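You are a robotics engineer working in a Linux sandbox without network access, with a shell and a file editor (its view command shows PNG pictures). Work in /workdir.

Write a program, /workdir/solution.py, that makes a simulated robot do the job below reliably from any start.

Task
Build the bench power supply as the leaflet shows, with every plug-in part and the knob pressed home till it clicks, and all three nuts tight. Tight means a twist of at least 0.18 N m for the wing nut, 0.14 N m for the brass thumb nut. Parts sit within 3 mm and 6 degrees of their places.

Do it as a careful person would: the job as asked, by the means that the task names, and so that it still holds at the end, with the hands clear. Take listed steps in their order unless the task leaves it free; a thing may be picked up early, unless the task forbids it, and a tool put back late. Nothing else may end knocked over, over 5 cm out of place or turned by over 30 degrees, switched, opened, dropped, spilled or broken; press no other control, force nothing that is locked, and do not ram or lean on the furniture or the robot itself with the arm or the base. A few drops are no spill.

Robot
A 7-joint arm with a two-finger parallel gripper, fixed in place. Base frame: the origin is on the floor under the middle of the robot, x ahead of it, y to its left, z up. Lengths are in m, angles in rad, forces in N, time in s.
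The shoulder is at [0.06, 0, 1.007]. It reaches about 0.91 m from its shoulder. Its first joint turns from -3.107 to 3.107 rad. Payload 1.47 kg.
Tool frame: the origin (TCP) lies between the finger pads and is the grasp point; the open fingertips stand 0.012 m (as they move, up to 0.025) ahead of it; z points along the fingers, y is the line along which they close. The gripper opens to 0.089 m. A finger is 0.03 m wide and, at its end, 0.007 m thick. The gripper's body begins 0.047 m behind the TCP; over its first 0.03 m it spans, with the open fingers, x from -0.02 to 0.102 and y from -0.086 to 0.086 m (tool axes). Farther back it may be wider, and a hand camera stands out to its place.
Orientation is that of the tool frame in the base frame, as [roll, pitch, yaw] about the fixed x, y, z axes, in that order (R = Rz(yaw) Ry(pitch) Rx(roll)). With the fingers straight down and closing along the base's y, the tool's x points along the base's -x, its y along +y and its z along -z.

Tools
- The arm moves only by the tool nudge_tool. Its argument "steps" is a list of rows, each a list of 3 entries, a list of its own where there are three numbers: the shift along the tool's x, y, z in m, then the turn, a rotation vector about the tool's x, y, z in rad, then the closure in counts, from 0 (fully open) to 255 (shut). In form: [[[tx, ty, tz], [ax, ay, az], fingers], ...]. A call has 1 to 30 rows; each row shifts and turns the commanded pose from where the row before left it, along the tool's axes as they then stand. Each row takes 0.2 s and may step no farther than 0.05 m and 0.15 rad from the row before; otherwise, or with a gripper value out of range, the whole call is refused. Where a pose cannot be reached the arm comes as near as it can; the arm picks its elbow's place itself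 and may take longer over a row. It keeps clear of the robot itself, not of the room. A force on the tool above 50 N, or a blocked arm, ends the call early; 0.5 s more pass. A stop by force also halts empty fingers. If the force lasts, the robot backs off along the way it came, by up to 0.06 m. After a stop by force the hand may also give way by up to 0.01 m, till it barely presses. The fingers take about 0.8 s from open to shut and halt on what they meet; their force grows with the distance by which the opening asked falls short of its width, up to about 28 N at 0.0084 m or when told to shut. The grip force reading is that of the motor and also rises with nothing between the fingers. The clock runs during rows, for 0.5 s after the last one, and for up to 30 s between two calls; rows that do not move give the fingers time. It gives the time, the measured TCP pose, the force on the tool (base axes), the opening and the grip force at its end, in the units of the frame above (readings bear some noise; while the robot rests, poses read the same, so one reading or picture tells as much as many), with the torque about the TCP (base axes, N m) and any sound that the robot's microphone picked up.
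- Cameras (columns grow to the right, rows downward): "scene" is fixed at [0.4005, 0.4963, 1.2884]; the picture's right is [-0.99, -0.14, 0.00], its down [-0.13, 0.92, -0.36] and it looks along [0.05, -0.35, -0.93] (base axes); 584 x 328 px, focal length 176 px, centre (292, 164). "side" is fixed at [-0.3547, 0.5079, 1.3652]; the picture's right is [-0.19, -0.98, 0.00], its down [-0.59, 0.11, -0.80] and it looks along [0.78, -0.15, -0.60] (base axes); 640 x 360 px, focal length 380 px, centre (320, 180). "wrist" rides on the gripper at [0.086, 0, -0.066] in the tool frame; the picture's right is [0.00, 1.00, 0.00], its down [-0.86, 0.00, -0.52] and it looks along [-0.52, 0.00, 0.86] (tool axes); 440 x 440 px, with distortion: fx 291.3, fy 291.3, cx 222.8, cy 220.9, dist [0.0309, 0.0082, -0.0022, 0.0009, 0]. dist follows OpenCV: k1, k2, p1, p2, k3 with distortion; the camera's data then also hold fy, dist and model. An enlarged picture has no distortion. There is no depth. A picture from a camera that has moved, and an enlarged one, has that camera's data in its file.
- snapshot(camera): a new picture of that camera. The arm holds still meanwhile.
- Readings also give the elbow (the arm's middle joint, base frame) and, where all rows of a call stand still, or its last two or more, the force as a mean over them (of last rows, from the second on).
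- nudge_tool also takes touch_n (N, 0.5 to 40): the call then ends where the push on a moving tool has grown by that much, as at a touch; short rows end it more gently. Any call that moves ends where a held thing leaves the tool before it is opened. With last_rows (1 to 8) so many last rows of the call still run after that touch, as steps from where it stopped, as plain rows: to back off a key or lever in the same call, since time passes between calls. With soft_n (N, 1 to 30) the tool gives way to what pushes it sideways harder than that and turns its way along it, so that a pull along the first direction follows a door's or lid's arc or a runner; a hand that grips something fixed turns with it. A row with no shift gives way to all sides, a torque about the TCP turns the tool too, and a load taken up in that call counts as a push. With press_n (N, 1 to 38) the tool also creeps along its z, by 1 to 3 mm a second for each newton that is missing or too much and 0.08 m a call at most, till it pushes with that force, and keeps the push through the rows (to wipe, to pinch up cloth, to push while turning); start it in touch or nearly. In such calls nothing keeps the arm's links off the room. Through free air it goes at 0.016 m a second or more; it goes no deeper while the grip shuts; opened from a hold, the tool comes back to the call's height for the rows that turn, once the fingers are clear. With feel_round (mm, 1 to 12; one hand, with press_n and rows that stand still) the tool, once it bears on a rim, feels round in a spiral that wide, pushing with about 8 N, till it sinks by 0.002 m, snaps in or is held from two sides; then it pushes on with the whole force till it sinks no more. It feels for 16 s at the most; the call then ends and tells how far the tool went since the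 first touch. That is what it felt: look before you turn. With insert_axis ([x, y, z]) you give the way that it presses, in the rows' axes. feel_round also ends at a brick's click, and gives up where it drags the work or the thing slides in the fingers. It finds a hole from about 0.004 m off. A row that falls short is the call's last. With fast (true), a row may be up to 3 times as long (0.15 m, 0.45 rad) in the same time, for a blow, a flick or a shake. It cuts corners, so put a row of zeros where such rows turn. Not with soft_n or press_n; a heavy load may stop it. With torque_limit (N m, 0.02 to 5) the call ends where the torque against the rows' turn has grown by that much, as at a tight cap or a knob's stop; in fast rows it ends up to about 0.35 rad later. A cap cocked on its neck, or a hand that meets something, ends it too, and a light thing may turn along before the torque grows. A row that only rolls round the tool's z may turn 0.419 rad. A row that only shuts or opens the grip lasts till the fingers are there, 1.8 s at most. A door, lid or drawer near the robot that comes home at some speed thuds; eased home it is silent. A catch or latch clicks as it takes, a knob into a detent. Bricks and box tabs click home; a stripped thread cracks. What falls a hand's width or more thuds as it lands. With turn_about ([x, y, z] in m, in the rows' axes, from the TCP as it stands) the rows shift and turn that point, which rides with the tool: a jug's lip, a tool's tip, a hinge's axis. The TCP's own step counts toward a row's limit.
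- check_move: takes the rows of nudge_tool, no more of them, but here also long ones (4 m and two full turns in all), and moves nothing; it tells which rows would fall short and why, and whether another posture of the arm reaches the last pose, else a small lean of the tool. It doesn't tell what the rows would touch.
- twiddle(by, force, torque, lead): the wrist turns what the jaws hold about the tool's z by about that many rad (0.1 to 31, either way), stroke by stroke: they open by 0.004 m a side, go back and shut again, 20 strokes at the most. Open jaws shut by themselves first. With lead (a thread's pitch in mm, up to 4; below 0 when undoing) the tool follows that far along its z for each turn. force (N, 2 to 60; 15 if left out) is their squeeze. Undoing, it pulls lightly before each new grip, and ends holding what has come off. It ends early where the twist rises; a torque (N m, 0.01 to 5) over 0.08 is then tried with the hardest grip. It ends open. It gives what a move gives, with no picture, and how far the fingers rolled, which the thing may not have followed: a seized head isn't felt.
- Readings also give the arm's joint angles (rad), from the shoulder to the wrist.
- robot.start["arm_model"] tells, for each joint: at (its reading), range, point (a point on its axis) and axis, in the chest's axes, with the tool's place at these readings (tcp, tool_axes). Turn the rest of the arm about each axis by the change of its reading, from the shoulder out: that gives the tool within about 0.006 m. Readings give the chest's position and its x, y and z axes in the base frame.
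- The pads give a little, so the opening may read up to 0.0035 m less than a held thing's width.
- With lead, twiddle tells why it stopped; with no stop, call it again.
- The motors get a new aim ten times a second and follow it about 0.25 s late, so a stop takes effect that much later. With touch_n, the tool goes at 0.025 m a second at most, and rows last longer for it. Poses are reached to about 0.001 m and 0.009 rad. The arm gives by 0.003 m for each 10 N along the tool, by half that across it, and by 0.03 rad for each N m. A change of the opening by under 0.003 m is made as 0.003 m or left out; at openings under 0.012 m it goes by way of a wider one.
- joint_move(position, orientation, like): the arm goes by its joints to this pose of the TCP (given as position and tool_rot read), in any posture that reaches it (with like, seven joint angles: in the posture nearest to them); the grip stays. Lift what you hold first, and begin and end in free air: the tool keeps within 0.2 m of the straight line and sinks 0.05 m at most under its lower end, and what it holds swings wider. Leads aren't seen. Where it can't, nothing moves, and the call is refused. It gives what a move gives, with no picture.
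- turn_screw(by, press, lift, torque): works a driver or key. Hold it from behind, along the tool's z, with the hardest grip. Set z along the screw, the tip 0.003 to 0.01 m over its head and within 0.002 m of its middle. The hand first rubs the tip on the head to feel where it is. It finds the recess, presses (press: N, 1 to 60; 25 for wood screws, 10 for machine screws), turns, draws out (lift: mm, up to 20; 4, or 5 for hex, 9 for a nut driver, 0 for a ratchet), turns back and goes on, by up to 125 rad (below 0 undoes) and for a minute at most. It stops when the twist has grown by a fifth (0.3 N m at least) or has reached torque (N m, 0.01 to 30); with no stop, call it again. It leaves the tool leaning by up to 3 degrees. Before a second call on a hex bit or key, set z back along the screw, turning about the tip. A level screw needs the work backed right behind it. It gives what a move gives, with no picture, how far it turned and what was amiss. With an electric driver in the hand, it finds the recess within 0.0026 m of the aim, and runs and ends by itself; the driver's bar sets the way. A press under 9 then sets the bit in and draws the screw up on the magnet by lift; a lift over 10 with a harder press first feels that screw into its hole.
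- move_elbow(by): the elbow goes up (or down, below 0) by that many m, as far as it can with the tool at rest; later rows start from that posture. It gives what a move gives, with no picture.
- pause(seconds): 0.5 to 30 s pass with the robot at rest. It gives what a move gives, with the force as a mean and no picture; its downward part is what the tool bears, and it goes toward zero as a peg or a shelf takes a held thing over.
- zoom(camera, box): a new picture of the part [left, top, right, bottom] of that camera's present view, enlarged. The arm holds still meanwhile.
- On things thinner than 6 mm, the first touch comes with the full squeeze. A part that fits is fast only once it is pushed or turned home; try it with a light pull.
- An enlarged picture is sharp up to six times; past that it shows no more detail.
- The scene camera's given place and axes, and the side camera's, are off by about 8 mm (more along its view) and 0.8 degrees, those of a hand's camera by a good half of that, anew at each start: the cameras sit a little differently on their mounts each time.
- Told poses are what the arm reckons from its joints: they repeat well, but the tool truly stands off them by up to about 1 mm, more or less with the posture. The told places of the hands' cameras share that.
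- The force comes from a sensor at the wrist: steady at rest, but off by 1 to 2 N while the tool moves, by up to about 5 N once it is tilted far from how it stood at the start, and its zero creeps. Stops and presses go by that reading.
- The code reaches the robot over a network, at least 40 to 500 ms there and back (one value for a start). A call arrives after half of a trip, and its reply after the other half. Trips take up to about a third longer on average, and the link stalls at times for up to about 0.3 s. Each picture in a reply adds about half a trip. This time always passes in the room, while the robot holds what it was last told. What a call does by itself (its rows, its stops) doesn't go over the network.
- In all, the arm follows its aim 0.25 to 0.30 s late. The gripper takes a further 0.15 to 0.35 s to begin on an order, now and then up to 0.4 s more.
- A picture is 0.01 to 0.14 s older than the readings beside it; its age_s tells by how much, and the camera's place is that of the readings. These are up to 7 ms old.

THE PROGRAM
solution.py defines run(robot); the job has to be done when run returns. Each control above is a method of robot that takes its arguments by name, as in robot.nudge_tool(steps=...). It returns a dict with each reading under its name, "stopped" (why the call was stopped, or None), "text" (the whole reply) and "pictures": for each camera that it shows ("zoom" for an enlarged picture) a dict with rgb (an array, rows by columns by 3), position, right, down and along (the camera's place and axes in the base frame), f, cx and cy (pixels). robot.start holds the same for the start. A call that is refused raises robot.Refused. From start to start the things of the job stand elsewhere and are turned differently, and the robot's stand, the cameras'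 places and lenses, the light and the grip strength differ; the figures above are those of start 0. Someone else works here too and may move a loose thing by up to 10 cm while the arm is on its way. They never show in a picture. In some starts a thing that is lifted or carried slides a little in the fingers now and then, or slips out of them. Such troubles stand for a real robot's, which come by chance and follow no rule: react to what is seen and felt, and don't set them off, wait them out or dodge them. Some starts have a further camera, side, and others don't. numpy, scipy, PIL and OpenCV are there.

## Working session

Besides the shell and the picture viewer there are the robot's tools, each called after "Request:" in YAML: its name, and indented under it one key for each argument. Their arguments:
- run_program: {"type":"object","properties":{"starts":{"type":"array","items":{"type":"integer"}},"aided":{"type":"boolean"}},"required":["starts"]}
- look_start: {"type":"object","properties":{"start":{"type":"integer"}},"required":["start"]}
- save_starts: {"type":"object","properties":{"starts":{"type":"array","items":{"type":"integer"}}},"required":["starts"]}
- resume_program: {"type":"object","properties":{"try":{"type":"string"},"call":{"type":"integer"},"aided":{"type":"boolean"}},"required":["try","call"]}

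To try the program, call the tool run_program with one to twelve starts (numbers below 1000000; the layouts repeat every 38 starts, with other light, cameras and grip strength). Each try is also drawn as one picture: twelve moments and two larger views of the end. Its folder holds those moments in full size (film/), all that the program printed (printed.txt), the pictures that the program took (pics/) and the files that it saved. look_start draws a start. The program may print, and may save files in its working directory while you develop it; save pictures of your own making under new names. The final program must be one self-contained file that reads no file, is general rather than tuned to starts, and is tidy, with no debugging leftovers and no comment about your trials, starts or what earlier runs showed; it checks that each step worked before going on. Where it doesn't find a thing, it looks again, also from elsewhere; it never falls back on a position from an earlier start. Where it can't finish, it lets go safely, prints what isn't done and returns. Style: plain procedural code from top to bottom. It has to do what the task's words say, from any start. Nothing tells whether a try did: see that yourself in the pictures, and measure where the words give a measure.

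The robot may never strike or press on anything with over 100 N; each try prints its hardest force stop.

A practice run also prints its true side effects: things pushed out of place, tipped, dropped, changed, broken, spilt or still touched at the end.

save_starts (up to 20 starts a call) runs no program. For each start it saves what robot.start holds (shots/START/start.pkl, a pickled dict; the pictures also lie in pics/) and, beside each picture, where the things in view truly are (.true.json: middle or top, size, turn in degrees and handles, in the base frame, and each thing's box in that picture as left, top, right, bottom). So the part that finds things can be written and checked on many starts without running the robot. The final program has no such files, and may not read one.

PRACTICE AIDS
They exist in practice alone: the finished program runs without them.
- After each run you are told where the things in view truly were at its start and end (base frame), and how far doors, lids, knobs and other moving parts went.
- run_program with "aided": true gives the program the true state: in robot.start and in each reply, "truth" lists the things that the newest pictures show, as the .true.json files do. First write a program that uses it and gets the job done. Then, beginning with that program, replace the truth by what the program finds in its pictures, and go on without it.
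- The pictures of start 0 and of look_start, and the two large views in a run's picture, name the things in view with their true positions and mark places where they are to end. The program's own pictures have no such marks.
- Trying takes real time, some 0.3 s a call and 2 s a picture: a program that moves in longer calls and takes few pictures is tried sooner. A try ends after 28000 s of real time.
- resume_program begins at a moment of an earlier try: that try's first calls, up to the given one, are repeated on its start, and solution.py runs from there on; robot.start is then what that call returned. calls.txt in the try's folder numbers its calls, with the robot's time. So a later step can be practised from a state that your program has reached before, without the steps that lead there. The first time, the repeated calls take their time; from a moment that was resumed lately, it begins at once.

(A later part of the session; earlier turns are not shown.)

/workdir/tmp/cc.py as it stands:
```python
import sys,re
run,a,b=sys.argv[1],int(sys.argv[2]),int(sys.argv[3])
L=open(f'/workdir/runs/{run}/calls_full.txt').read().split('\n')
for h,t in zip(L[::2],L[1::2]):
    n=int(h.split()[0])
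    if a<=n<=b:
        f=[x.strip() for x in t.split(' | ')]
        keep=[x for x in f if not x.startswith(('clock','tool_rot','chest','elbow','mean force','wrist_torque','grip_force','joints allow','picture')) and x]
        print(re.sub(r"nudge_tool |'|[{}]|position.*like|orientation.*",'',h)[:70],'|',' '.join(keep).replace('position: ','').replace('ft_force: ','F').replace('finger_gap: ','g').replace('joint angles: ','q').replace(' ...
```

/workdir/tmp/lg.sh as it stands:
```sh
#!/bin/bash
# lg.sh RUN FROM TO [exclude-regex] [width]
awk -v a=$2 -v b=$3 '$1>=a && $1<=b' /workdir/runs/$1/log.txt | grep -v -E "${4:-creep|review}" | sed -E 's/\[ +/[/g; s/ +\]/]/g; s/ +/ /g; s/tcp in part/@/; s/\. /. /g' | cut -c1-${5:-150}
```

Request:
run_program:
  starts: [113,99,38,39,40,41,42,43,45,49,50,51]

```text
start 113: the program ran to its end; ended at 1813 s after 1118 calls; force stops 0; side effects: none; picture: runs/034_start113/film.png
truly, at the start (base frame, m): red rubber pad middle [0.233, 0.685, 0.762], turned -45.0 degrees; copper ring transformer middle [0.136, 0.65, 0.765], turned 138.0 degrees; steel clamp disc middle [0.105, 0.558, 0.764], turned -45.0 degrees; white spacer middle [0.771, 0.189, 0.768], turned -114.0 degrees; white spacer middle [0.624, 0.163, 0.768], turned 28.0 degrees; black meter panel middle [0.325, 0.296, 0.77], turned -45.0 degrees; wing nut middle [0.316, 0.605, 0.757], turned -148.0 degrees; orange plug-in relay middle [0.635, 0.209, 0.761], turned 27.0 degrees; white plug-in relay middle [0.748, 0.131, 0.756], turned -45.0 degrees; purple plug-in relay middle [0.431, 0.106, 0.756], turned -134.0 degrees; red blade fuse middle [0.334, 0.676, 0.749], turned -45.0 degrees; yellow blade fuse middle [0.196, 0.483, 0.756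], turned 3.0 degrees; finned rectifier middle [0.263, 0.405, 0.765], turned 56.0 degrees; green regulator card middle [0.66, 0.144, 0.782], turned -45.0 degrees; green terminal block middle [0.673, 0.093, 0.757], turned -31.0 degrees; blue can capacitor middle [0.614, -0.012, 0.753], turned 42.0 degrees
truly, at the end (base frame, m): red rubber pad middle [0.405, 0.512, 0.764], turned -44.0 degrees; copper ring transformer middle [0.405, 0.513, 0.78], turned 151.0 degrees; steel clamp disc middle [0.404, 0.513, 0.797], turned -39.0 degrees; white spacer middle [0.343, 0.42, 0.78], turned -87.0 degrees; white spacer middle [0.449, 0.313, 0.78], turned 37.0 degrees; black meter panel middle [0.396, 0.367, 0.807], turned -45.0 degrees; wing nut middle [0.405, 0.512, 0.808], turned -112.0 degrees; orange plug-in relay middle [0.428, 0.416, 0.786], turned -45.0 degrees; white plug-in relay middle [0.455, 0.389, 0.786], turned -45.0 degrees; purple plug-in relay middle [0.482, 0.362, 0.786], turned -45.0 degrees; red blade fuse middle [0.351, 0.474, 0.779], turned 135.0 degrees; yellow blade fuse middle [0.383, 0.441, 0.779], turned -45.0 degrees; finned rectifier middle [0.457, 0.47, 0.783], turned 135.0 degrees; green regulator card middle [0.552, 0.361, 0.795], turned -45.0 degrees; green terminal block middle [0.5, 0.307, 0.78], turned 135.0 degrees; blue can capacitor middle [0.523, 0.403, 0.784], turned -5.0 degrees
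knob: the knob is not where it was seen
The power supply is built.

start 99: the program ran to its end; ended at 1946 s after 1155 calls; force stops 0; side effects: none; picture: runs/034_start99/film.png
truly, at the start (base frame, m): red rubber pad middle [0.499, 0.27, 0.762], turned -90.0 degrees; copper ring transformer middle [0.415, 0.346, 0.761], turned -104.0 degrees; steel clamp disc middle [0.319, 0.27, 0.764], turned -90.0 degrees; white spacer middle [0.332, -0.227, 0.768], turned -116.0 degrees; white spacer middle [0.414, -0.483, 0.757], turned -5.0 degrees; black meter panel middle [0.289, -0.07, 0.77], turned -90.0 degrees; wing nut middle [0.398, 0.172, 0.757], turned 143.0 degrees; orange plug-in relay middle [0.356, -0.388, 0.761], turned 75.0 degrees; white plug-in relay middle [0.301, -0.359, 0.761], turned 130.0 degrees; purple plug-in relay middle [0.228, -0.258, 0.756], turned -163.0 degrees; red blade fuse middle [0.45, 0.209, 0.756], turned -142.0 degrees; yellow blade fuse middle [0.308, 0.193, 0.756], turned 81.0 degrees; finned rectifier middle [0.456, 0.116, 0.765], turned -21.0 degrees; green regulator card middle [0.419, -0.415, 0.782], turned -90.0 degrees; green terminal block middle [0.511, -0.492, 0.746], turned -163.0 degrees; blue can capacitor middle [0.454, -0.235, 0.764], turned 13.0 degrees
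truly, at the end (base frame, m): red rubber pad middle [0.499, 0.026, 0.764], turned -92.0 degrees; copper ring transformer middle [0.498, 0.026, 0.78], turned -102.0 degrees; steel clamp disc middle [0.499, 0.027, 0.797], turned -93.0 degrees; white spacer middle [0.39, 0.005, 0.78], turned -118.0 degrees; white spacer middle [0.388, -0.144, 0.78], turned -147.0 degrees; black meter panel middle [0.389, -0.07, 0.807], turned -90.0 degrees; wing nut middle [0.498, 0.027, 0.808], turned -167.0 degrees; orange plug-in relay middle [0.446, -0.058, 0.786], turned -90.0 degrees; white plug-in relay middle [0.447, -0.096, 0.786], turned -90.0 degrees; purple plug-in relay middle [0.446, -0.134, 0.786], turned -90.0 degrees; red blade fuse middle [0.433, 0.038, 0.779], turned -90.0 degrees; yellow blade fuse middle [0.433, -0.008, 0.779], turned -90.0 degrees; finned rectifier middle [0.505, -0.04, 0.783], turned -90.0 degrees; green regulator card middle [0.495, -0.184, 0.794], turned -90.0 degrees; green terminal block middle [0.42, -0.186, 0.78], turned -90.0 degrees; blue can capacitor middle [0.505, -0.09, 0.784], turned 48.0 degrees
spacer: the spacer slipped out of the fingers
The power supply is built.

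start 38: the program ran to its end; ended at 1883 s after 1192 calls; force stops 0; side effects: none; picture: runs/034_start38/film.png
truly, at the start (base frame, m): red rubber pad middle [0.233, 0.614, 0.762], turned -45.0 degrees; copper ring transformer middle [0.047, 0.446, 0.765], turned -44.0 degrees; steel clamp disc middle [0.105, 0.487, 0.764], turned -45.0 degrees; white spacer middle [0.485, 0.113, 0.768], turned -17.0 degrees; white spacer middle [0.661, 0.016, 0.768], turned -67.0 degrees; black meter panel middle [0.325, 0.226, 0.77], turned -45.0 degrees; wing nut middle [0.357, 0.559, 0.758], turned 138.0 degrees; orange plug-in relay middle [0.736, 0.084, 0.761], turned -34.0 degrees; white plug-in relay middle [0.616, 0.113, 0.761], turned 14.0 degrees; purple plug-in relay middle [0.686, 0.218, 0.761], turned -50.0 degrees; red blade fuse middle [0.113, 0.408, 0.756], turned -137.0 degrees; yellow blade fuse middle [0.256, 0.343, 0.756], turned -62.0 degrees; finned rectifier middle [0.177, 0.476, 0.765], turned -177.0 degrees; green regulator card middle [0.66, 0.074, 0.782], turned -45.0 degrees; green terminal block middle [0.579, -0.047, 0.757], turned -95.0 degrees; blue can capacitor middle [0.539, 0.146, 0.763], turned 84.0 degrees
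truly, at the end (base frame, m): red rubber pad middle [0.404, 0.442, 0.764], turned -40.0 degrees; copper ring transformer middle [0.404, 0.442, 0.78], turned -37.0 degrees; steel clamp disc middle [0.404, 0.442, 0.797], turned -43.0 degrees; white spacer middle [0.343, 0.349, 0.78], turned 4.0 degrees; white spacer middle [0.448, 0.244, 0.78], turned -66.0 degrees; black meter panel middle [0.395, 0.296, 0.807], turned -45.0 degrees; wing nut middle [0.404, 0.442, 0.808], turned 143.0 degrees; orange plug-in relay middle [0.427, 0.346, 0.786], turned -45.0 degrees; white plug-in relay middle [0.454, 0.318, 0.786], turned -45.0 degrees; purple plug-in relay middle [0.481, 0.292, 0.786], turned -45.0 degrees; red blade fuse middle [0.35, 0.404, 0.779], turned -45.0 degrees; yellow blade fuse middle [0.383, 0.371, 0.779], turned -45.0 degrees; finned rectifier middle [0.456, 0.399, 0.783], turned -45.0 degrees; green regulator card middle [0.551, 0.29, 0.794], turned -45.0 degrees; green terminal block middle [0.5, 0.236, 0.78], turned -45.0 degrees; blue can capacitor middle [0.491, 0.364, 0.784], turned -68.0 degrees
rectifier: the fingers closed to 0 mm instead of 28 mm
The power supply is built.

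start 39: the program ran to its end; ended at 1616 s after 1060 calls; force stops 0; side effects: none; picture: runs/034_start39/film.png
truly, at the start (base frame, m): red rubber pad middle [0.162, 0.685, 0.762], turned -45.0 degrees; copper ring transformer middle [0.095, 0.645, 0.765], turned -56.0 degrees; steel clamp disc middle [0.035, 0.558, 0.764], turned -45.0 degrees; white spacer middle [0.464, 0.232, 0.768], turned 34.0 degrees; white spacer middle [0.623, 0.121, 0.768], turned -65.0 degrees; black meter panel middle [0.254, 0.296, 0.77], turned -45.0 degrees; wing nut middle [0.148, 0.492, 0.757], turned -48.0 degrees; orange plug-in relay middle [0.5, 0.123, 0.761], turned -57.0 degrees; white plug-in relay middle [0.642, 0.072, 0.75], turned -107.0 degrees; purple plug-in relay middle [0.434, 0.192, 0.761], turned -107.0 degrees; red blade fuse middle [0.049, 0.477, 0.756], turned 156.0 degrees; yellow blade fuse middle [0.148, 0.573, 0.756], turned 122.0 degrees; finned rectifier middle [0.104, 0.436, 0.765], turned 45.0 degrees; green regulator card middle [0.59, 0.144, 0.782], turned -45.0 degrees; green terminal block middle [0.411, 0.133, 0.757], turned 27.0 degrees; blue can capacitor middle [0.522, 0.0, 0.763], turned 47.0 degrees
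truly, at the end (base frame, m): red rubber pad middle [0.334, 0.513, 0.764], turned -36.0 degrees; copper ring transformer middle [0.333, 0.513, 0.78], turned -42.0 degrees; steel clamp disc middle [0.333, 0.512, 0.797], turned -39.0 degrees; white spacer middle [0.378, 0.314, 0.78], turned 36.0 degrees; white spacer middle [0.272, 0.42, 0.78], turned -78.0 degrees; black meter panel middle [0.324, 0.368, 0.807], turned -45.0 degrees; wing nut middle [0.333, 0.512, 0.808], turned -29.0 degrees; orange plug-in relay middle [0.357, 0.416, 0.786], turned -45.0 degrees; white plug-in relay middle [0.384, 0.389, 0.786], turned -45.0 degrees; purple plug-in relay middle [0.411, 0.362, 0.786], turned -45.0 degrees; red blade fuse middle [0.279, 0.475, 0.779], turned -45.0 degrees; yellow blade fuse middle [0.312, 0.442, 0.779], turned -45.0 degrees; finned rectifier middle [0.386, 0.47, 0.783], turned -45.0 degrees; green regulator card middle [0.48, 0.361, 0.794], turned -45.0 degrees; green terminal block middle [0.429, 0.307, 0.78], turned -45.0 degrees; blue can capacitor middle [0.452, 0.403, 0.784], turned -23.0 degrees
wing nut: the wing nut slipped out of the fingers
The power supply is built.

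start 40: the program ran to its end; ended at 2292 s after 1234 calls; force stops 0; side effects: none; picture: runs/034_start40/film.png
truly, at the start (base frame, m): red rubber pad middle [0.197, 0.721, 0.762], turned -45.0 degrees; copper ring transformer middle [0.134, 0.657, 0.765], turned -45.0 degrees; steel clamp disc middle [0.07, 0.593, 0.764], turned -45.0 degrees; white spacer middle [0.472, 0.093, 0.768], turned 8.0 degrees; white spacer middle [0.622, 0.076, 0.757], turned -119.0 degrees; black meter panel middle [0.289, 0.332, 0.77], turned -45.0 degrees; wing nut middle [0.237, 0.563, 0.757], turned 141.0 degrees; orange plug-in relay middle [0.573, 0.148, 0.761], turned -138.0 degrees; white plug-in relay middle [0.632, 0.267, 0.761], turned 34.0 degrees; purple plug-in relay middle [0.609, 0.368, 0.761], turned 53.0 degrees; red blade fuse middle [0.283, 0.598, 0.756], turned -98.0 degrees; yellow blade fuse middle [0.199, 0.591, 0.756], turned -121.0 degrees; finned rectifier middle [0.301, 0.65, 0.765], turned 80.0 degrees; green regulator card middle [0.625, 0.18, 0.782], turned -45.0 degrees; green terminal block middle [0.663, 0.149, 0.757], turned -35.0 degrees; blue can capacitor middle [0.414, 0.161, 0.763], turned 21.0 degrees
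truly, at the end (base frame, m): red rubber pad middle [0.368, 0.549, 0.764], turned -40.0 degrees; copper ring transformer middle [0.369, 0.549, 0.78], turned -54.0 degrees; steel clamp disc middle [0.369, 0.549, 0.797], turned -53.0 degrees; white spacer middle [0.307, 0.456, 0.78], turned 6.0 degrees; white spacer middle [0.413, 0.349, 0.78], turned -116.0 degrees; black meter panel middle [0.36, 0.403, 0.807], turned -45.0 degrees; wing nut middle [0.369, 0.549, 0.808], turned 24.0 degrees; orange plug-in relay middle [0.392, 0.452, 0.786], turned -45.0 degrees; white plug-in relay middle [0.419, 0.425, 0.786], turned -45.0 degrees; purple plug-in relay middle [0.446, 0.398, 0.786], turned -45.0 degrees; red blade fuse middle [0.315, 0.511, 0.779], turned -45.0 degrees; yellow blade fuse middle [0.347, 0.478, 0.779], turned 135.0 degrees; finned rectifier middle [0.421, 0.506, 0.783], turned 135.0 degrees; green regulator card middle [0.515, 0.396, 0.795], turned -45.0 degrees; green terminal block middle [0.464, 0.343, 0.78], turned -45.0 degrees; blue can capacitor middle [0.487, 0.439, 0.784], turned -57.0 degrees
wing nut: the wing nut has slid too far in the fingers
wing nut: the wing nut slipped out of the fingers
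wing nut: the wing nut slipped out of the fingers
meter panel: the meter panel slipped out of the fingers
The power supply is built.

start 41: the program ran to its end; ended at 2153 s after 1112 calls; force stops 0; side effects: none; picture: runs/034_start41/film.png
truly, at the start (base frame, m): red rubber pad middle [0.268, 0.65, 0.762], turned -45.0 degrees; copper ring transformer middle [0.192, 0.595, 0.765], turned 116.0 degrees; steel clamp disc middle [0.141, 0.523, 0.764], turned -45.0 degrees; white spacer middle [0.808, 0.145, 0.768], turned 55.0 degrees; white spacer middle [0.743, 0.152, 0.768], turned 140.0 degrees; black meter panel middle [0.36, 0.261, 0.77], turned -45.0 degrees; wing nut middle [0.373, 0.579, 0.757], turned -56.0 degrees; orange plug-in relay middle [0.616, 0.074, 0.761], turned 16.0 degrees; white plug-in relay middle [0.633, 0.202, 0.761], turned -173.0 degrees; purple plug-in relay middle [0.764, 0.211, 0.761], turned 134.0 degrees; red blade fuse middle [0.17, 0.45, 0.756], turned -93.0 degrees; yellow blade fuse middle [0.206, 0.463, 0.756], turned 141.0 degrees; finned rectifier middle [0.247, 0.531, 0.765], turned 29.0 degrees; green regulator card middle [0.696, 0.109, 0.782], turned -45.0 degrees; green terminal block middle [0.783, 0.087, 0.746], turned 66.0 degrees; blue can capacitor middle [0.504, 0.064, 0.763], turned 122.0 degrees
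truly, at the end (base frame, m): red rubber pad middle [0.441, 0.477, 0.764], turned -46.0 degrees; copper ring transformer middle [0.44, 0.478, 0.78], turned 135.0 degrees; steel clamp disc middle [0.44, 0.478, 0.797], turned -45.0 degrees; white spacer middle [0.378, 0.385, 0.78], turned -17.0 degrees; white spacer middle [0.484, 0.279, 0.78], turned 148.0 degrees; black meter panel middle [0.432, 0.331, 0.807], turned -45.0 degrees; wing nut middle [0.44, 0.477, 0.808], turned -85.0 degrees; orange plug-in relay middle [0.464, 0.381, 0.786], turned -45.0 degrees; white plug-in relay middle [0.491, 0.354, 0.786], turned -45.0 degrees; purple plug-in relay middle [0.518, 0.327, 0.786], turned -45.0 degrees; red blade fuse middle [0.386, 0.439, 0.779], turned -45.0 degrees; yellow blade fuse middle [0.419, 0.406, 0.779], turned -45.0 degrees; finned rectifier middle [0.492, 0.435, 0.783], turned -45.0 degrees; green regulator card middle [0.587, 0.326, 0.795], turned -45.0 degrees; green terminal block middle [0.536, 0.272, 0.78], turned -45.0 degrees; blue can capacitor middle [0.528, 0.399, 0.784], turned 66.0 degrees
The power supply is built.

start 42: the program ran to its end; ended at 1788 s after 1137 calls; force stops 0; side effects: none; picture: runs/034_start42/film.png
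truly, at the start (base frame, m): red rubber pad middle [0.549, 0.27, 0.762], turned -90.0 degrees; copper ring transformer middle [0.454, 0.227, 0.765], turned -115.0 degrees; steel clamp disc middle [0.369, 0.27, 0.764], turned -90.0 degrees; white spacer middle [0.296, -0.348, 0.768], turned -166.0 degrees; white spacer middle [0.452, -0.338, 0.768], turned -173.0 degrees; black meter panel middle [0.339, -0.07, 0.77], turned -90.0 degrees; wing nut middle [0.359, 0.195, 0.759], turned -90.0 degrees; orange plug-in relay middle [0.521, -0.467, 0.761], turned -81.0 degrees; white plug-in relay middle [0.516, -0.335, 0.761], turned -4.0 degrees; purple plug-in relay middle [0.588, -0.282, 0.761], turned -93.0 degrees; red blade fuse middle [0.588, 0.118, 0.756], turned -170.0 degrees; yellow blade fuse middle [0.593, 0.188, 0.756], turned -158.0 degrees; finned rectifier middle [0.363, 0.111, 0.765], turned -18.0 degrees; green regulator card middle [0.469, -0.415, 0.782], turned -90.0 degrees; green terminal block middle [0.392, -0.503, 0.746], turned 69.0 degrees; blue can capacitor middle [0.526, -0.246, 0.763], turned 22.0 degrees
truly, at the end (base frame, m): red rubber pad middle [0.548, 0.027, 0.764], turned -89.0 degrees; copper ring transformer middle [0.548, 0.027, 0.78], turned -126.0 degrees; steel clamp disc middle [0.548, 0.027, 0.797], turned -96.0 degrees; white spacer middle [0.439, 0.006, 0.78], turned -157.0 degrees; white spacer middle [0.438, -0.145, 0.78], turned -177.0 degrees; black meter panel middle [0.439, -0.07, 0.807], turned -90.0 degrees; wing nut middle [0.547, 0.027, 0.808], turned -125.0 degrees; orange plug-in relay middle [0.496, -0.058, 0.786], turned -90.0 degrees; white plug-in relay middle [0.496, -0.096, 0.786], turned -90.0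 degrees; purple plug-in relay middle [0.496, -0.134, 0.786], turned -90.0 degrees; red blade fuse middle [0.482, 0.038, 0.779], turned -90.0 degrees; yellow blade fuse middle [0.482, -0.008, 0.779], turned -90.0 degrees; finned rectifier middle [0.554, -0.04, 0.783], turned -90.0 degrees; green regulator card middle [0.544, -0.184, 0.795], turned -90.0 degrees; green terminal block middle [0.471, -0.186, 0.78], turned -90.0 degrees; blue can capacitor middle [0.555, -0.09, 0.784], turned -83.0 degrees
terminal block: the terminal block slipped out of the fingers
The power supply is built.

start 43: the program ran to its end; ended at 1803 s after 1169 calls; force stops 0; side effects: none; picture: runs/034_start43/film.png
truly, at the start (base frame, m): red rubber pad middle [0.233, 0.685, 0.762], turned -45.0 degrees; copper ring transformer middle [0.124, 0.669, 0.764], turned -87.0 degrees; steel clamp disc middle [0.105, 0.558, 0.764], turned -45.0 degrees; white spacer middle [0.428, 0.156, 0.768], turned 106.0 degrees; white spacer middle [0.614, 0.107, 0.768], turned 32.0 degrees; black meter panel middle [0.325, 0.296, 0.77], turned -45.0 degrees; wing nut middle [0.32, 0.567, 0.757], turned 82.0 degrees; orange plug-in relay middle [0.717, 0.102, 0.756], turned -36.0 degrees; white plug-in relay middle [0.56, 0.157, 0.761], turned 8.0 degrees; purple plug-in relay middle [0.498, 0.039, 0.757], turned -130.0 degrees; red blade fuse middle [0.283, 0.582, 0.756], turned 48.0 degrees; yellow blade fuse middle [0.192, 0.541, 0.756], turned 78.0 degrees; finned rectifier middle [0.333, 0.644, 0.765], turned 49.0 degrees; green regulator card middle [0.66, 0.144, 0.782], turned -45.0 degrees; green terminal block middle [0.494, 0.144, 0.757], turned 49.0 degrees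; blue can capacitor middle [0.597, 0.244, 0.764], turned -116.0 degrees
truly, at the end (base frame, m): red rubber pad middle [0.405, 0.512, 0.764], turned -43.0 degrees; copper ring transformer middle [0.405, 0.513, 0.78], turned -78.0 degrees; steel clamp disc middle [0.405, 0.513, 0.797], turned -40.0 degrees; white spacer middle [0.343, 0.42, 0.78], turned 118.0 degrees; white spacer middle [0.448, 0.313, 0.78], turned 24.0 degrees; black meter panel middle [0.396, 0.367, 0.807], turned -45.0 degrees; wing nut middle [0.404, 0.513, 0.808], turned 19.0 degrees; orange plug-in relay middle [0.428, 0.416, 0.786], turned -45.0 degrees; white plug-in relay middle [0.455, 0.389, 0.786], turned -45.0 degrees; purple plug-in relay middle [0.482, 0.363, 0.786], turned -45.0 degrees; red blade fuse middle [0.35, 0.475, 0.779], turned -45.0 degrees; yellow blade fuse middle [0.383, 0.442, 0.779], turned -45.0 degrees; finned rectifier middle [0.457, 0.47, 0.783], turned 135.0 degrees; green regulator card middle [0.551, 0.361, 0.794], turned -45.0 degrees; green terminal block middle [0.5, 0.307, 0.78], turned -45.0 degrees; blue can capacitor middle [0.492, 0.435, 0.784], turned -35.0 degrees
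regulator card: the regulator card does not go into its place
The power supply is built.

start 45: the program ran to its end; ended at 1685 s after 1080 calls; force stops 0; side effects: none; picture: runs/034_start45/film.png
truly, at the start (base frame, m): red rubber pad middle [0.549, 0.27, 0.762], turned -90.0 degrees; copper ring transformer middle [0.454, 0.31, 0.765], turned -131.0 degrees; steel clamp disc middle [0.369, 0.27, 0.764], turned -90.0 degrees; white spacer middle [0.514, -0.26, 0.768], turned 46.0 degrees; white spacer middle [0.406, -0.479, 0.757], turned -177.0 degrees; black meter panel middle [0.339, -0.07, 0.77], turned -90.0 degrees; wing nut middle [0.369, 0.219, 0.757], turned 36.0 degrees; orange plug-in relay middle [0.488, -0.504, 0.75], turned -79.0 degrees; white plug-in relay middle [0.358, -0.385, 0.761], turned -176.0 degrees; purple plug-in relay middle [0.315, -0.278, 0.761], turned -54.0 degrees; red blade fuse middle [0.43, 0.178, 0.756], turned -111.0 degrees; yellow blade fuse middle [0.353, 0.125, 0.756], turned 121.0 degrees; finned rectifier middle [0.545, 0.156, 0.765], turned -18.0 degrees; green regulator card middle [0.469, -0.415, 0.782], turned -90.0 degrees; green terminal block middle [0.576, -0.482, 0.752], turned -90.0 degrees; blue can capacitor middle [0.37, -0.276, 0.764], turned 154.0 degrees
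truly, at the end (base frame, m): red rubber pad middle [0.549, 0.026, 0.764], turned -90.0 degrees; copper ring transformer middle [0.549, 0.027, 0.78], turned -151.0 degrees; steel clamp disc middle [0.549, 0.026, 0.797], turned -91.0 degrees; white spacer middle [0.44, 0.006, 0.78], turned 49.0 degrees; white spacer middle [0.439, -0.144, 0.78], turned -176.0 degrees; black meter panel middle [0.44, -0.07, 0.807], turned -90.0 degrees; orange plug-in relay middle [0.497, -0.058, 0.786], turned -90.0 degrees; white plug-in relay middle [0.497, -0.096, 0.786], turned -90.0 degrees; purple plug-in relay middle [0.497, -0.134, 0.786], turned -91.0 degrees; red blade fuse middle [0.484, 0.038, 0.779], turned -90.0 degrees; yellow blade fuse middle [0.484, -0.008, 0.779], turned -90.0 degrees; finned rectifier middle [0.555, -0.04, 0.783], turned -90.0 degrees; green regulator card middle [0.545, -0.184, 0.795], turned -90.0 degrees; green terminal block middle [0.471, -0.186, 0.78], turned -89.0 degrees; blue can capacitor middle [0.555, -0.09, 0.784], turned -154.0 degrees; blue can capacitor middle [0.555, -0.134, 0.784], turned 174.0 degrees
The power supply is built.

start 49: the program ran to its end; ended at 1778 s after 1036 calls; force stops 0; side effects: none; picture: runs/034_start49/film.png
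truly, at the start (base frame, m): red rubber pad middle [0.162, 0.685, 0.762], turned -45.0 degrees; copper ring transformer middle [0.08, 0.661, 0.765], turned -129.0 degrees; steel clamp disc middle [0.035, 0.558, 0.764], turned -45.0 degrees; white spacer middle [0.442, 0.175, 0.768], turned -118.0 degrees; white spacer middle [0.472, 0.058, 0.768], turned -118.0 degrees; black meter panel middle [0.254, 0.296, 0.77], turned -45.0 degrees; wing nut middle [0.113, 0.513, 0.757], turned -132.0 degrees; orange plug-in relay middle [0.508, 0.193, 0.761], turned 111.0 degrees; white plug-in relay middle [0.662, 0.158, 0.761], turned -32.0 degrees; purple plug-in relay middle [0.48, -0.018, 0.755], turned -128.0 degrees; red blade fuse middle [0.089, 0.458, 0.756], turned 49.0 degrees; yellow blade fuse middle [0.163, 0.486, 0.758], turned -46.0 degrees; finned rectifier middle [0.262, 0.604, 0.765], turned 66.0 degrees; green regulator card middle [0.59, 0.144, 0.782], turned -45.0 degrees; green terminal block middle [0.527, 0.114, 0.757], turned 28.0 degrees; blue can capacitor middle [0.402, 0.213, 0.764], turned 156.0 degrees
truly, at the end (base frame, m): red rubber pad middle [0.334, 0.512, 0.764], turned -52.0 degrees; copper ring transformer middle [0.333, 0.513, 0.78], turned -120.0 degrees; steel clamp disc middle [0.333, 0.513, 0.797], turned -44.0 degrees; white spacer middle [0.378, 0.315, 0.78], turned -111.0 degrees; white spacer middle [0.272, 0.421, 0.78], turned -116.0 degrees; black meter panel middle [0.325, 0.367, 0.807], turned -45.0 degrees; wing nut middle [0.333, 0.513, 0.808], turned -131.0 degrees; orange plug-in relay middle [0.357, 0.416, 0.786], turned -45.0 degrees; white plug-in relay middle [0.384, 0.389, 0.786], turned -45.0 degrees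; purple plug-in relay middle [0.411, 0.363, 0.786], turned -45.0 degrees; red blade fuse middle [0.279, 0.475, 0.779], turned -45.0 degrees; yellow blade fuse middle [0.312, 0.442, 0.779], turned -45.0 degrees; finned rectifier middle [0.385, 0.47, 0.783], turned 135.0 degrees; green regulator card middle [0.48, 0.361, 0.795], turned -45.0 degrees; green terminal block middle [0.429, 0.308, 0.78], turned -45.0 degrees; blue can capacitor middle [0.421, 0.435, 0.784], turned 79.0 degrees
capacitor: the capacitor is not where it was seen
The power supply is built.

start 50: the program ran to its end; ended at 1612 s after 1135 calls; force stops 0; side effects: none; picture: runs/034_start50/film.png
truly, at the start (base frame, m): red rubber pad middle [0.549, 0.32, 0.762], turned -90.0 degrees; copper ring transformer middle [0.462, 0.36, 0.765], turned -93.0 degrees; steel clamp disc middle [0.369, 0.32, 0.764], turned -90.0 degrees; white spacer middle [0.517, -0.209, 0.768], turned 115.0 degrees; white spacer middle [0.515, -0.296, 0.768], turned -11.0 degrees; black meter panel middle [0.339, -0.02, 0.77], turned -90.0 degrees; wing nut middle [0.333, 0.129, 0.757], turned -8.0 degrees; orange plug-in relay middle [0.391, -0.265, 0.761], turned 173.0 degrees; white plug-in relay middle [0.524, -0.25, 0.761], turned 133.0 degrees; purple plug-in relay middle [0.582, -0.432, 0.756], turned -94.0 degrees; red blade fuse middle [0.404, 0.232, 0.756], turned -71.0 degrees; yellow blade fuse middle [0.376, 0.154, 0.756], turned -165.0 degrees; finned rectifier middle [0.59, 0.221, 0.765], turned 10.0 degrees; green regulator card middle [0.469, -0.365, 0.782], turned -90.0 degrees; green terminal block middle [0.394, -0.441, 0.746], turned 122.0 degrees; blue can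 capacitor middle [0.463, -0.242, 0.764], turned -36.0 degrees
truly, at the end (base frame, m): red rubber pad middle [0.548, 0.078, 0.764], turned -94.0 degrees; copper ring transformer middle [0.548, 0.076, 0.78], turned -74.0 degrees; steel clamp disc middle [0.548, 0.077, 0.797], turned -84.0 degrees; white spacer middle [0.438, 0.056, 0.78], turned 128.0 degrees; white spacer middle [0.439, -0.095, 0.78], turned -7.0 degrees; black meter panel middle [0.439, -0.019, 0.807], turned -90.0 degrees; wing nut middle [0.548, 0.077, 0.808], turned -41.0 degrees; orange plug-in relay middle [0.496, -0.008, 0.786], turned -90.0 degrees; white plug-in relay middle [0.496, -0.046, 0.786], turned -90.0 degrees; purple plug-in relay middle [0.496, -0.084, 0.786], turned -90.0 degrees; red blade fuse middle [0.483, 0.088, 0.779], turned -90.0 degrees; yellow blade fuse middle [0.483, 0.042, 0.779], turned -90.0 degrees; finned rectifier middle [0.555, 0.01, 0.783], turned -90.0 degrees; green regulator card middle [0.545, -0.134, 0.795], turned -90.0 degrees; green terminal block middle [0.47, -0.136, 0.78], turned -90.0 degrees; blue can capacitor middle [0.554, -0.084, 0.784], turned -23.0 degrees
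wing nut: the fingers closed to 0 mm instead of 3 mm
The power supply is built.

start 51: the program ran to its end; ended at 1734 s after 1151 calls; force stops 0; side effects: none; picture: runs/034_start51/film.png
truly, at the start (base frame, m): red rubber pad middle [0.549, 0.42, 0.762], turned -90.0 degrees; copper ring transformer middle [0.453, 0.487, 0.764], turned 78.0 degrees; steel clamp disc middle [0.369, 0.42, 0.764], turned -90.0 degrees; white spacer middle [0.296, -0.127, 0.768], turned -92.0 degrees; white spacer middle [0.371, -0.157, 0.768], turned -29.0 degrees; black meter panel middle [0.339, 0.08, 0.77], turned -90.0 degrees; wing nut middle [0.37, 0.197, 0.757], turned 11.0 degrees; orange plug-in relay middle [0.525, -0.334, 0.757], turned -90.0 degrees; white plug-in relay middle [0.439, -0.2, 0.761], turned -68.0 degrees; purple plug-in relay middle [0.315, -0.24, 0.761], turned -44.0 degrees; red blade fuse middle [0.425, 0.322, 0.756], turned 31.0 degrees; yellow blade fuse middle [0.563, 0.289, 0.756], turned -62.0 degrees; finned rectifier middle [0.473, 0.287, 0.773], turned 55.0 degrees; green regulator card middle [0.469, -0.265, 0.782], turned -90.0 degrees; green terminal block middle [0.351, -0.331, 0.75], turned -94.0 degrees; blue can capacitor middle [0.32, -0.289, 0.764], turned 27.0 degrees
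truly, at the end (base frame, m): red rubber pad middle [0.547, 0.178, 0.764], turned -82.0 degrees; copper ring transformer middle [0.548, 0.177, 0.78], turned 76.0 degrees; steel clamp disc middle [0.547, 0.178, 0.797], turned -98.0 degrees; white spacer middle [0.438, 0.155, 0.78], turned -99.0 degrees; white spacer middle [0.439, 0.005, 0.78], turned -28.0 degrees; black meter panel middle [0.439, 0.08, 0.807], turned -90.0 degrees; wing nut middle [0.547, 0.178, 0.808], turned 10.0 degrees; orange plug-in relay middle [0.496, 0.093, 0.786], turned -90.0 degrees; white plug-in relay middle [0.496, 0.055, 0.786], turned -90.0 degrees; purple plug-in relay middle [0.496, 0.017, 0.786], turned -90.0 degrees; red blade fuse middle [0.482, 0.189, 0.779], turned -90.0 degrees; yellow blade fuse middle [0.482, 0.142, 0.779], turned -90.0 degrees; finned rectifier middle [0.554, 0.111, 0.783], turned 90.0 degrees; green regulator card middle [0.545, -0.033, 0.794], turned -90.0 degrees; green terminal block middle [0.47, -0.035, 0.78], turned -90.0 degrees; blue can capacitor middle [0.554, 0.061, 0.784], turned 78.0 degrees
rubber pad: the rubber pad has slid too far in the fingers
rubber pad: the rubber pad slipped out of the fingers
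rectifier: the arm finds no way to the pose
The power supply is built.
```

```bash
cd /workdir/tmp && ls ../runs/034_start51 | grep -v -E "^(s[0-9]|c[0-9]|v[0-9])"; grep -h "twists" ../runs/03[34]_*/log.txt | awk '{print $NF}' | sort -n | tr '\n' ' '; echo; grep -c "pushed" ../runs/03[34]_*/log.txt | sed 's/.*runs.//; s/.log.txt//' | tr '\n' ' '; echo; grep -h "pushed" ../runs/03[34]_*/log.txt | awk '$NF==0'; grep -h -E "GLIMPSED|CRASH| lift " ../runs/034_*/log.txt | sed -E 's/\[ +/[/g; s/ +/ /g' | cut -c1-110 | head -20; n=$(grep "does not go into" ../runs/034_start43/log.txt | awk '{print $1}'); ./lg.sh 034_start43 $((n-50)) $((n+45)) "creep|review|ease" 130
```

```text
calls.txt
calls_full.txt
film
film.png
log.txt
pics
printed.txt
solution.py
0.21 0.211 0.213 0.213 0.214 0.214 0.214 0.215 0.216 0.218 0.222 0.222 0.222 0.224 0.224 0.226 0.226 0.227 0.227 0.228 0.229 0.229 0.23 0.231 0.231 0.231 0.236 0.236 0.24 0.243 0.243 0.244 0.244 0.245 0.245 0.249 0.25 0.255 0.257 0.26 0.26 0.261 0.263 0.265 0.269 0.279 0.279 0.284 0.29 0.291 0.293 0.294 0.295 0.295 0.295 0.299 0.302 0.307 0.331 0.334 0.335 0.344 0.344 0.346 0.347 0.352 0.361 0.371 0.377 0.391 0.399 
033_start59:0 033_start60:1 033_start61:0 033_start62:0 033_start63:0 033_start64:1 033_start65:0 033_start66:0 033_start70:1 033_start72:0 033_start75:0 033_start96:0 034_start113:0 034_start38:0 034_start39:0 034_start40:0 034_start41:2 034_start42:0 034_start43:0 034_start45:0 034_start49:0 034_start50:0 034_start51:0 034_start99:0 bash: 531
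557: arithmetic syntax error in expression (error token is "557")
```

```bash
cd /workdir/tmp && n=$(grep "no way" ../runs/034_start51/log.txt | awk '{print $1}'); ./lg.sh 034_start51 $((n-22)) $((n+12)) "creep|review|ease" 170;  python cc.py 034_start51 $((n-8)) $((n+1)) 260
```

```text
 440 press 23 {'soft_n': 3} [62.91 216.34 11.59] aim [0.31 -0.1 0.02] [1.5, -0.2, 20.5] [0.11, 0.23, 0.06] 0.0248 ['heard: snap']
 443 CHECKPOINT capacitor clock 658 cpu 84 real 1420 mem 280
 443 move rectifier turn 0.16 41h 30l w 28 drop 0.0 [35. 35.] @ [13.4 -0. 38.21] to [-366. 110. 6.]
 449 close rectifier c0.80 e0.92 LEAN [-198.43 119.89 17.09] up [0.95 0.01 0.31] [0.22 0.75 -0.04] [0.42 0.86 -0.38] 
 449 move rectifier turn 0.14 42h 30l w 28 drop 0.0 [35. 35.] @ [13.4 -0. 38.21] to [-366. 110. 6.]
 454 grip 28 27.900000000000002 27.7 [-1.0, 1.1, 3.2] short 0.12 False
 455 SLID rectifier c0.00 e0.90 [-201.5 122.77 14.74] up [1. 0.01 0.07] [1.58 0.27 4.55] [-0.05 13.82 0.04] 
 459 REFUSED [0.71 1.04 0.01 0.9 0.3 1.63 0.6] [-1.491, -0.244, 2.15, 2.761, -0.03, -0.469, 0.33]
 460 REFUSED [0.23 0.74 0.47 1.27 0.21 1.18 0.58] [-1.491, -0.244, 2.15, 2.761, -0.03, -0.469, 0.33]
 461 REFUSED [-0.5 0.3 1.18 1.81 0.08 0.5 0.55] [-1.491, -0.244, 2.15, 2.761, -0.03, -0.469, 0.33]
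 462 SETBACK rectifier the arm finds no way to the pose 
 462 CHECKPOINT setback clock 680 cpu 88 real 1464 mem 280
 467 down -1.98 True
 470 move rectifier turn 0.10 12l 60h w 28 drop 0.0 [35. 35.] @ [17.89 -0. 25.33] to [-270. 14. 6.]
454 steps: 2  | [0.4397 0.2696 0.7885] F[-1.0 1.1 3.2] g0.0279 q[-1.742 -0.49 2.386 2.731 -0.147 -0.681 0.524]
455 zoom camera: wrist, box: [142, 177, 325, 360]  | 2.41 times; it has an f cx and cy of its own
456 steps: 6, touch_n: 20.0  | [0.4446 0.271 0.8007] F[0.7 -0.1 -0.8] g0.0279 q[-1.71 -0.438 2.347 2.728 -0.143 -0.625 0.497]
457 check_move steps: 13  | would fall short: row 11 12 13 (row 11: joint 7 at its end (1 is at the shoulder); short by 0.015 m and 0.209 rad; another posture of the arm reaches the last pose)
458 steps: 3  | [0.4445 0.2705 0.8427] F[0.6 0.3 -0.7] g0.0279 q[-1.491 -0.244 2.15 2.761 -0.03 -0.469 0.33]
462 check_move steps: 12  | would fall short: row 10 11 12 (row 10: joint 7 at its end (1 is at the shoulder); short by 0.017 m and 0.192 rad; another posture of the arm reaches the last pose)
463 steps: 6, touch_n: 12.0  | [0.4442 0.2707 0.8578] F[0.4 0.3 -1.0] g0.0279 q[-1.326 -0.175 2.016 2.765 0.089 -0.41 0.209]
```

```bash
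cd /workdir && ls && ls runs | tail -15 && wc -l src/*.py && diff -rq src tmp/src_034
```

```text
build.sh
final.py
pics
runs
shots
solution.py
src
start0
tmp
033_start72
033_start75
033_start96
034_start113
034_start38
034_start39
034_start40
034_start41
034_start42
034_start43
034_start45
034_start49
034_start50
034_start51
034_start99
    10 src/0_head.py
   161 src/a_geom.py
   309 src/b_models.py
   161 src/c_edges.py
   363 src/d_find.py
   232 src/e_arm.py
   253 src/f_look.py
   258 src/g_plan.py
   250 src/h_hand.py
   229 src/i_mount.py
   125 src/j_job.py
    69 src/y_debug.py
    21 src/z_arm.py
    51 src/z_dev.py
    27 src/z_exp.py
    13 src/z_main.py
    10 src/z_survey.py
  2542 total
```

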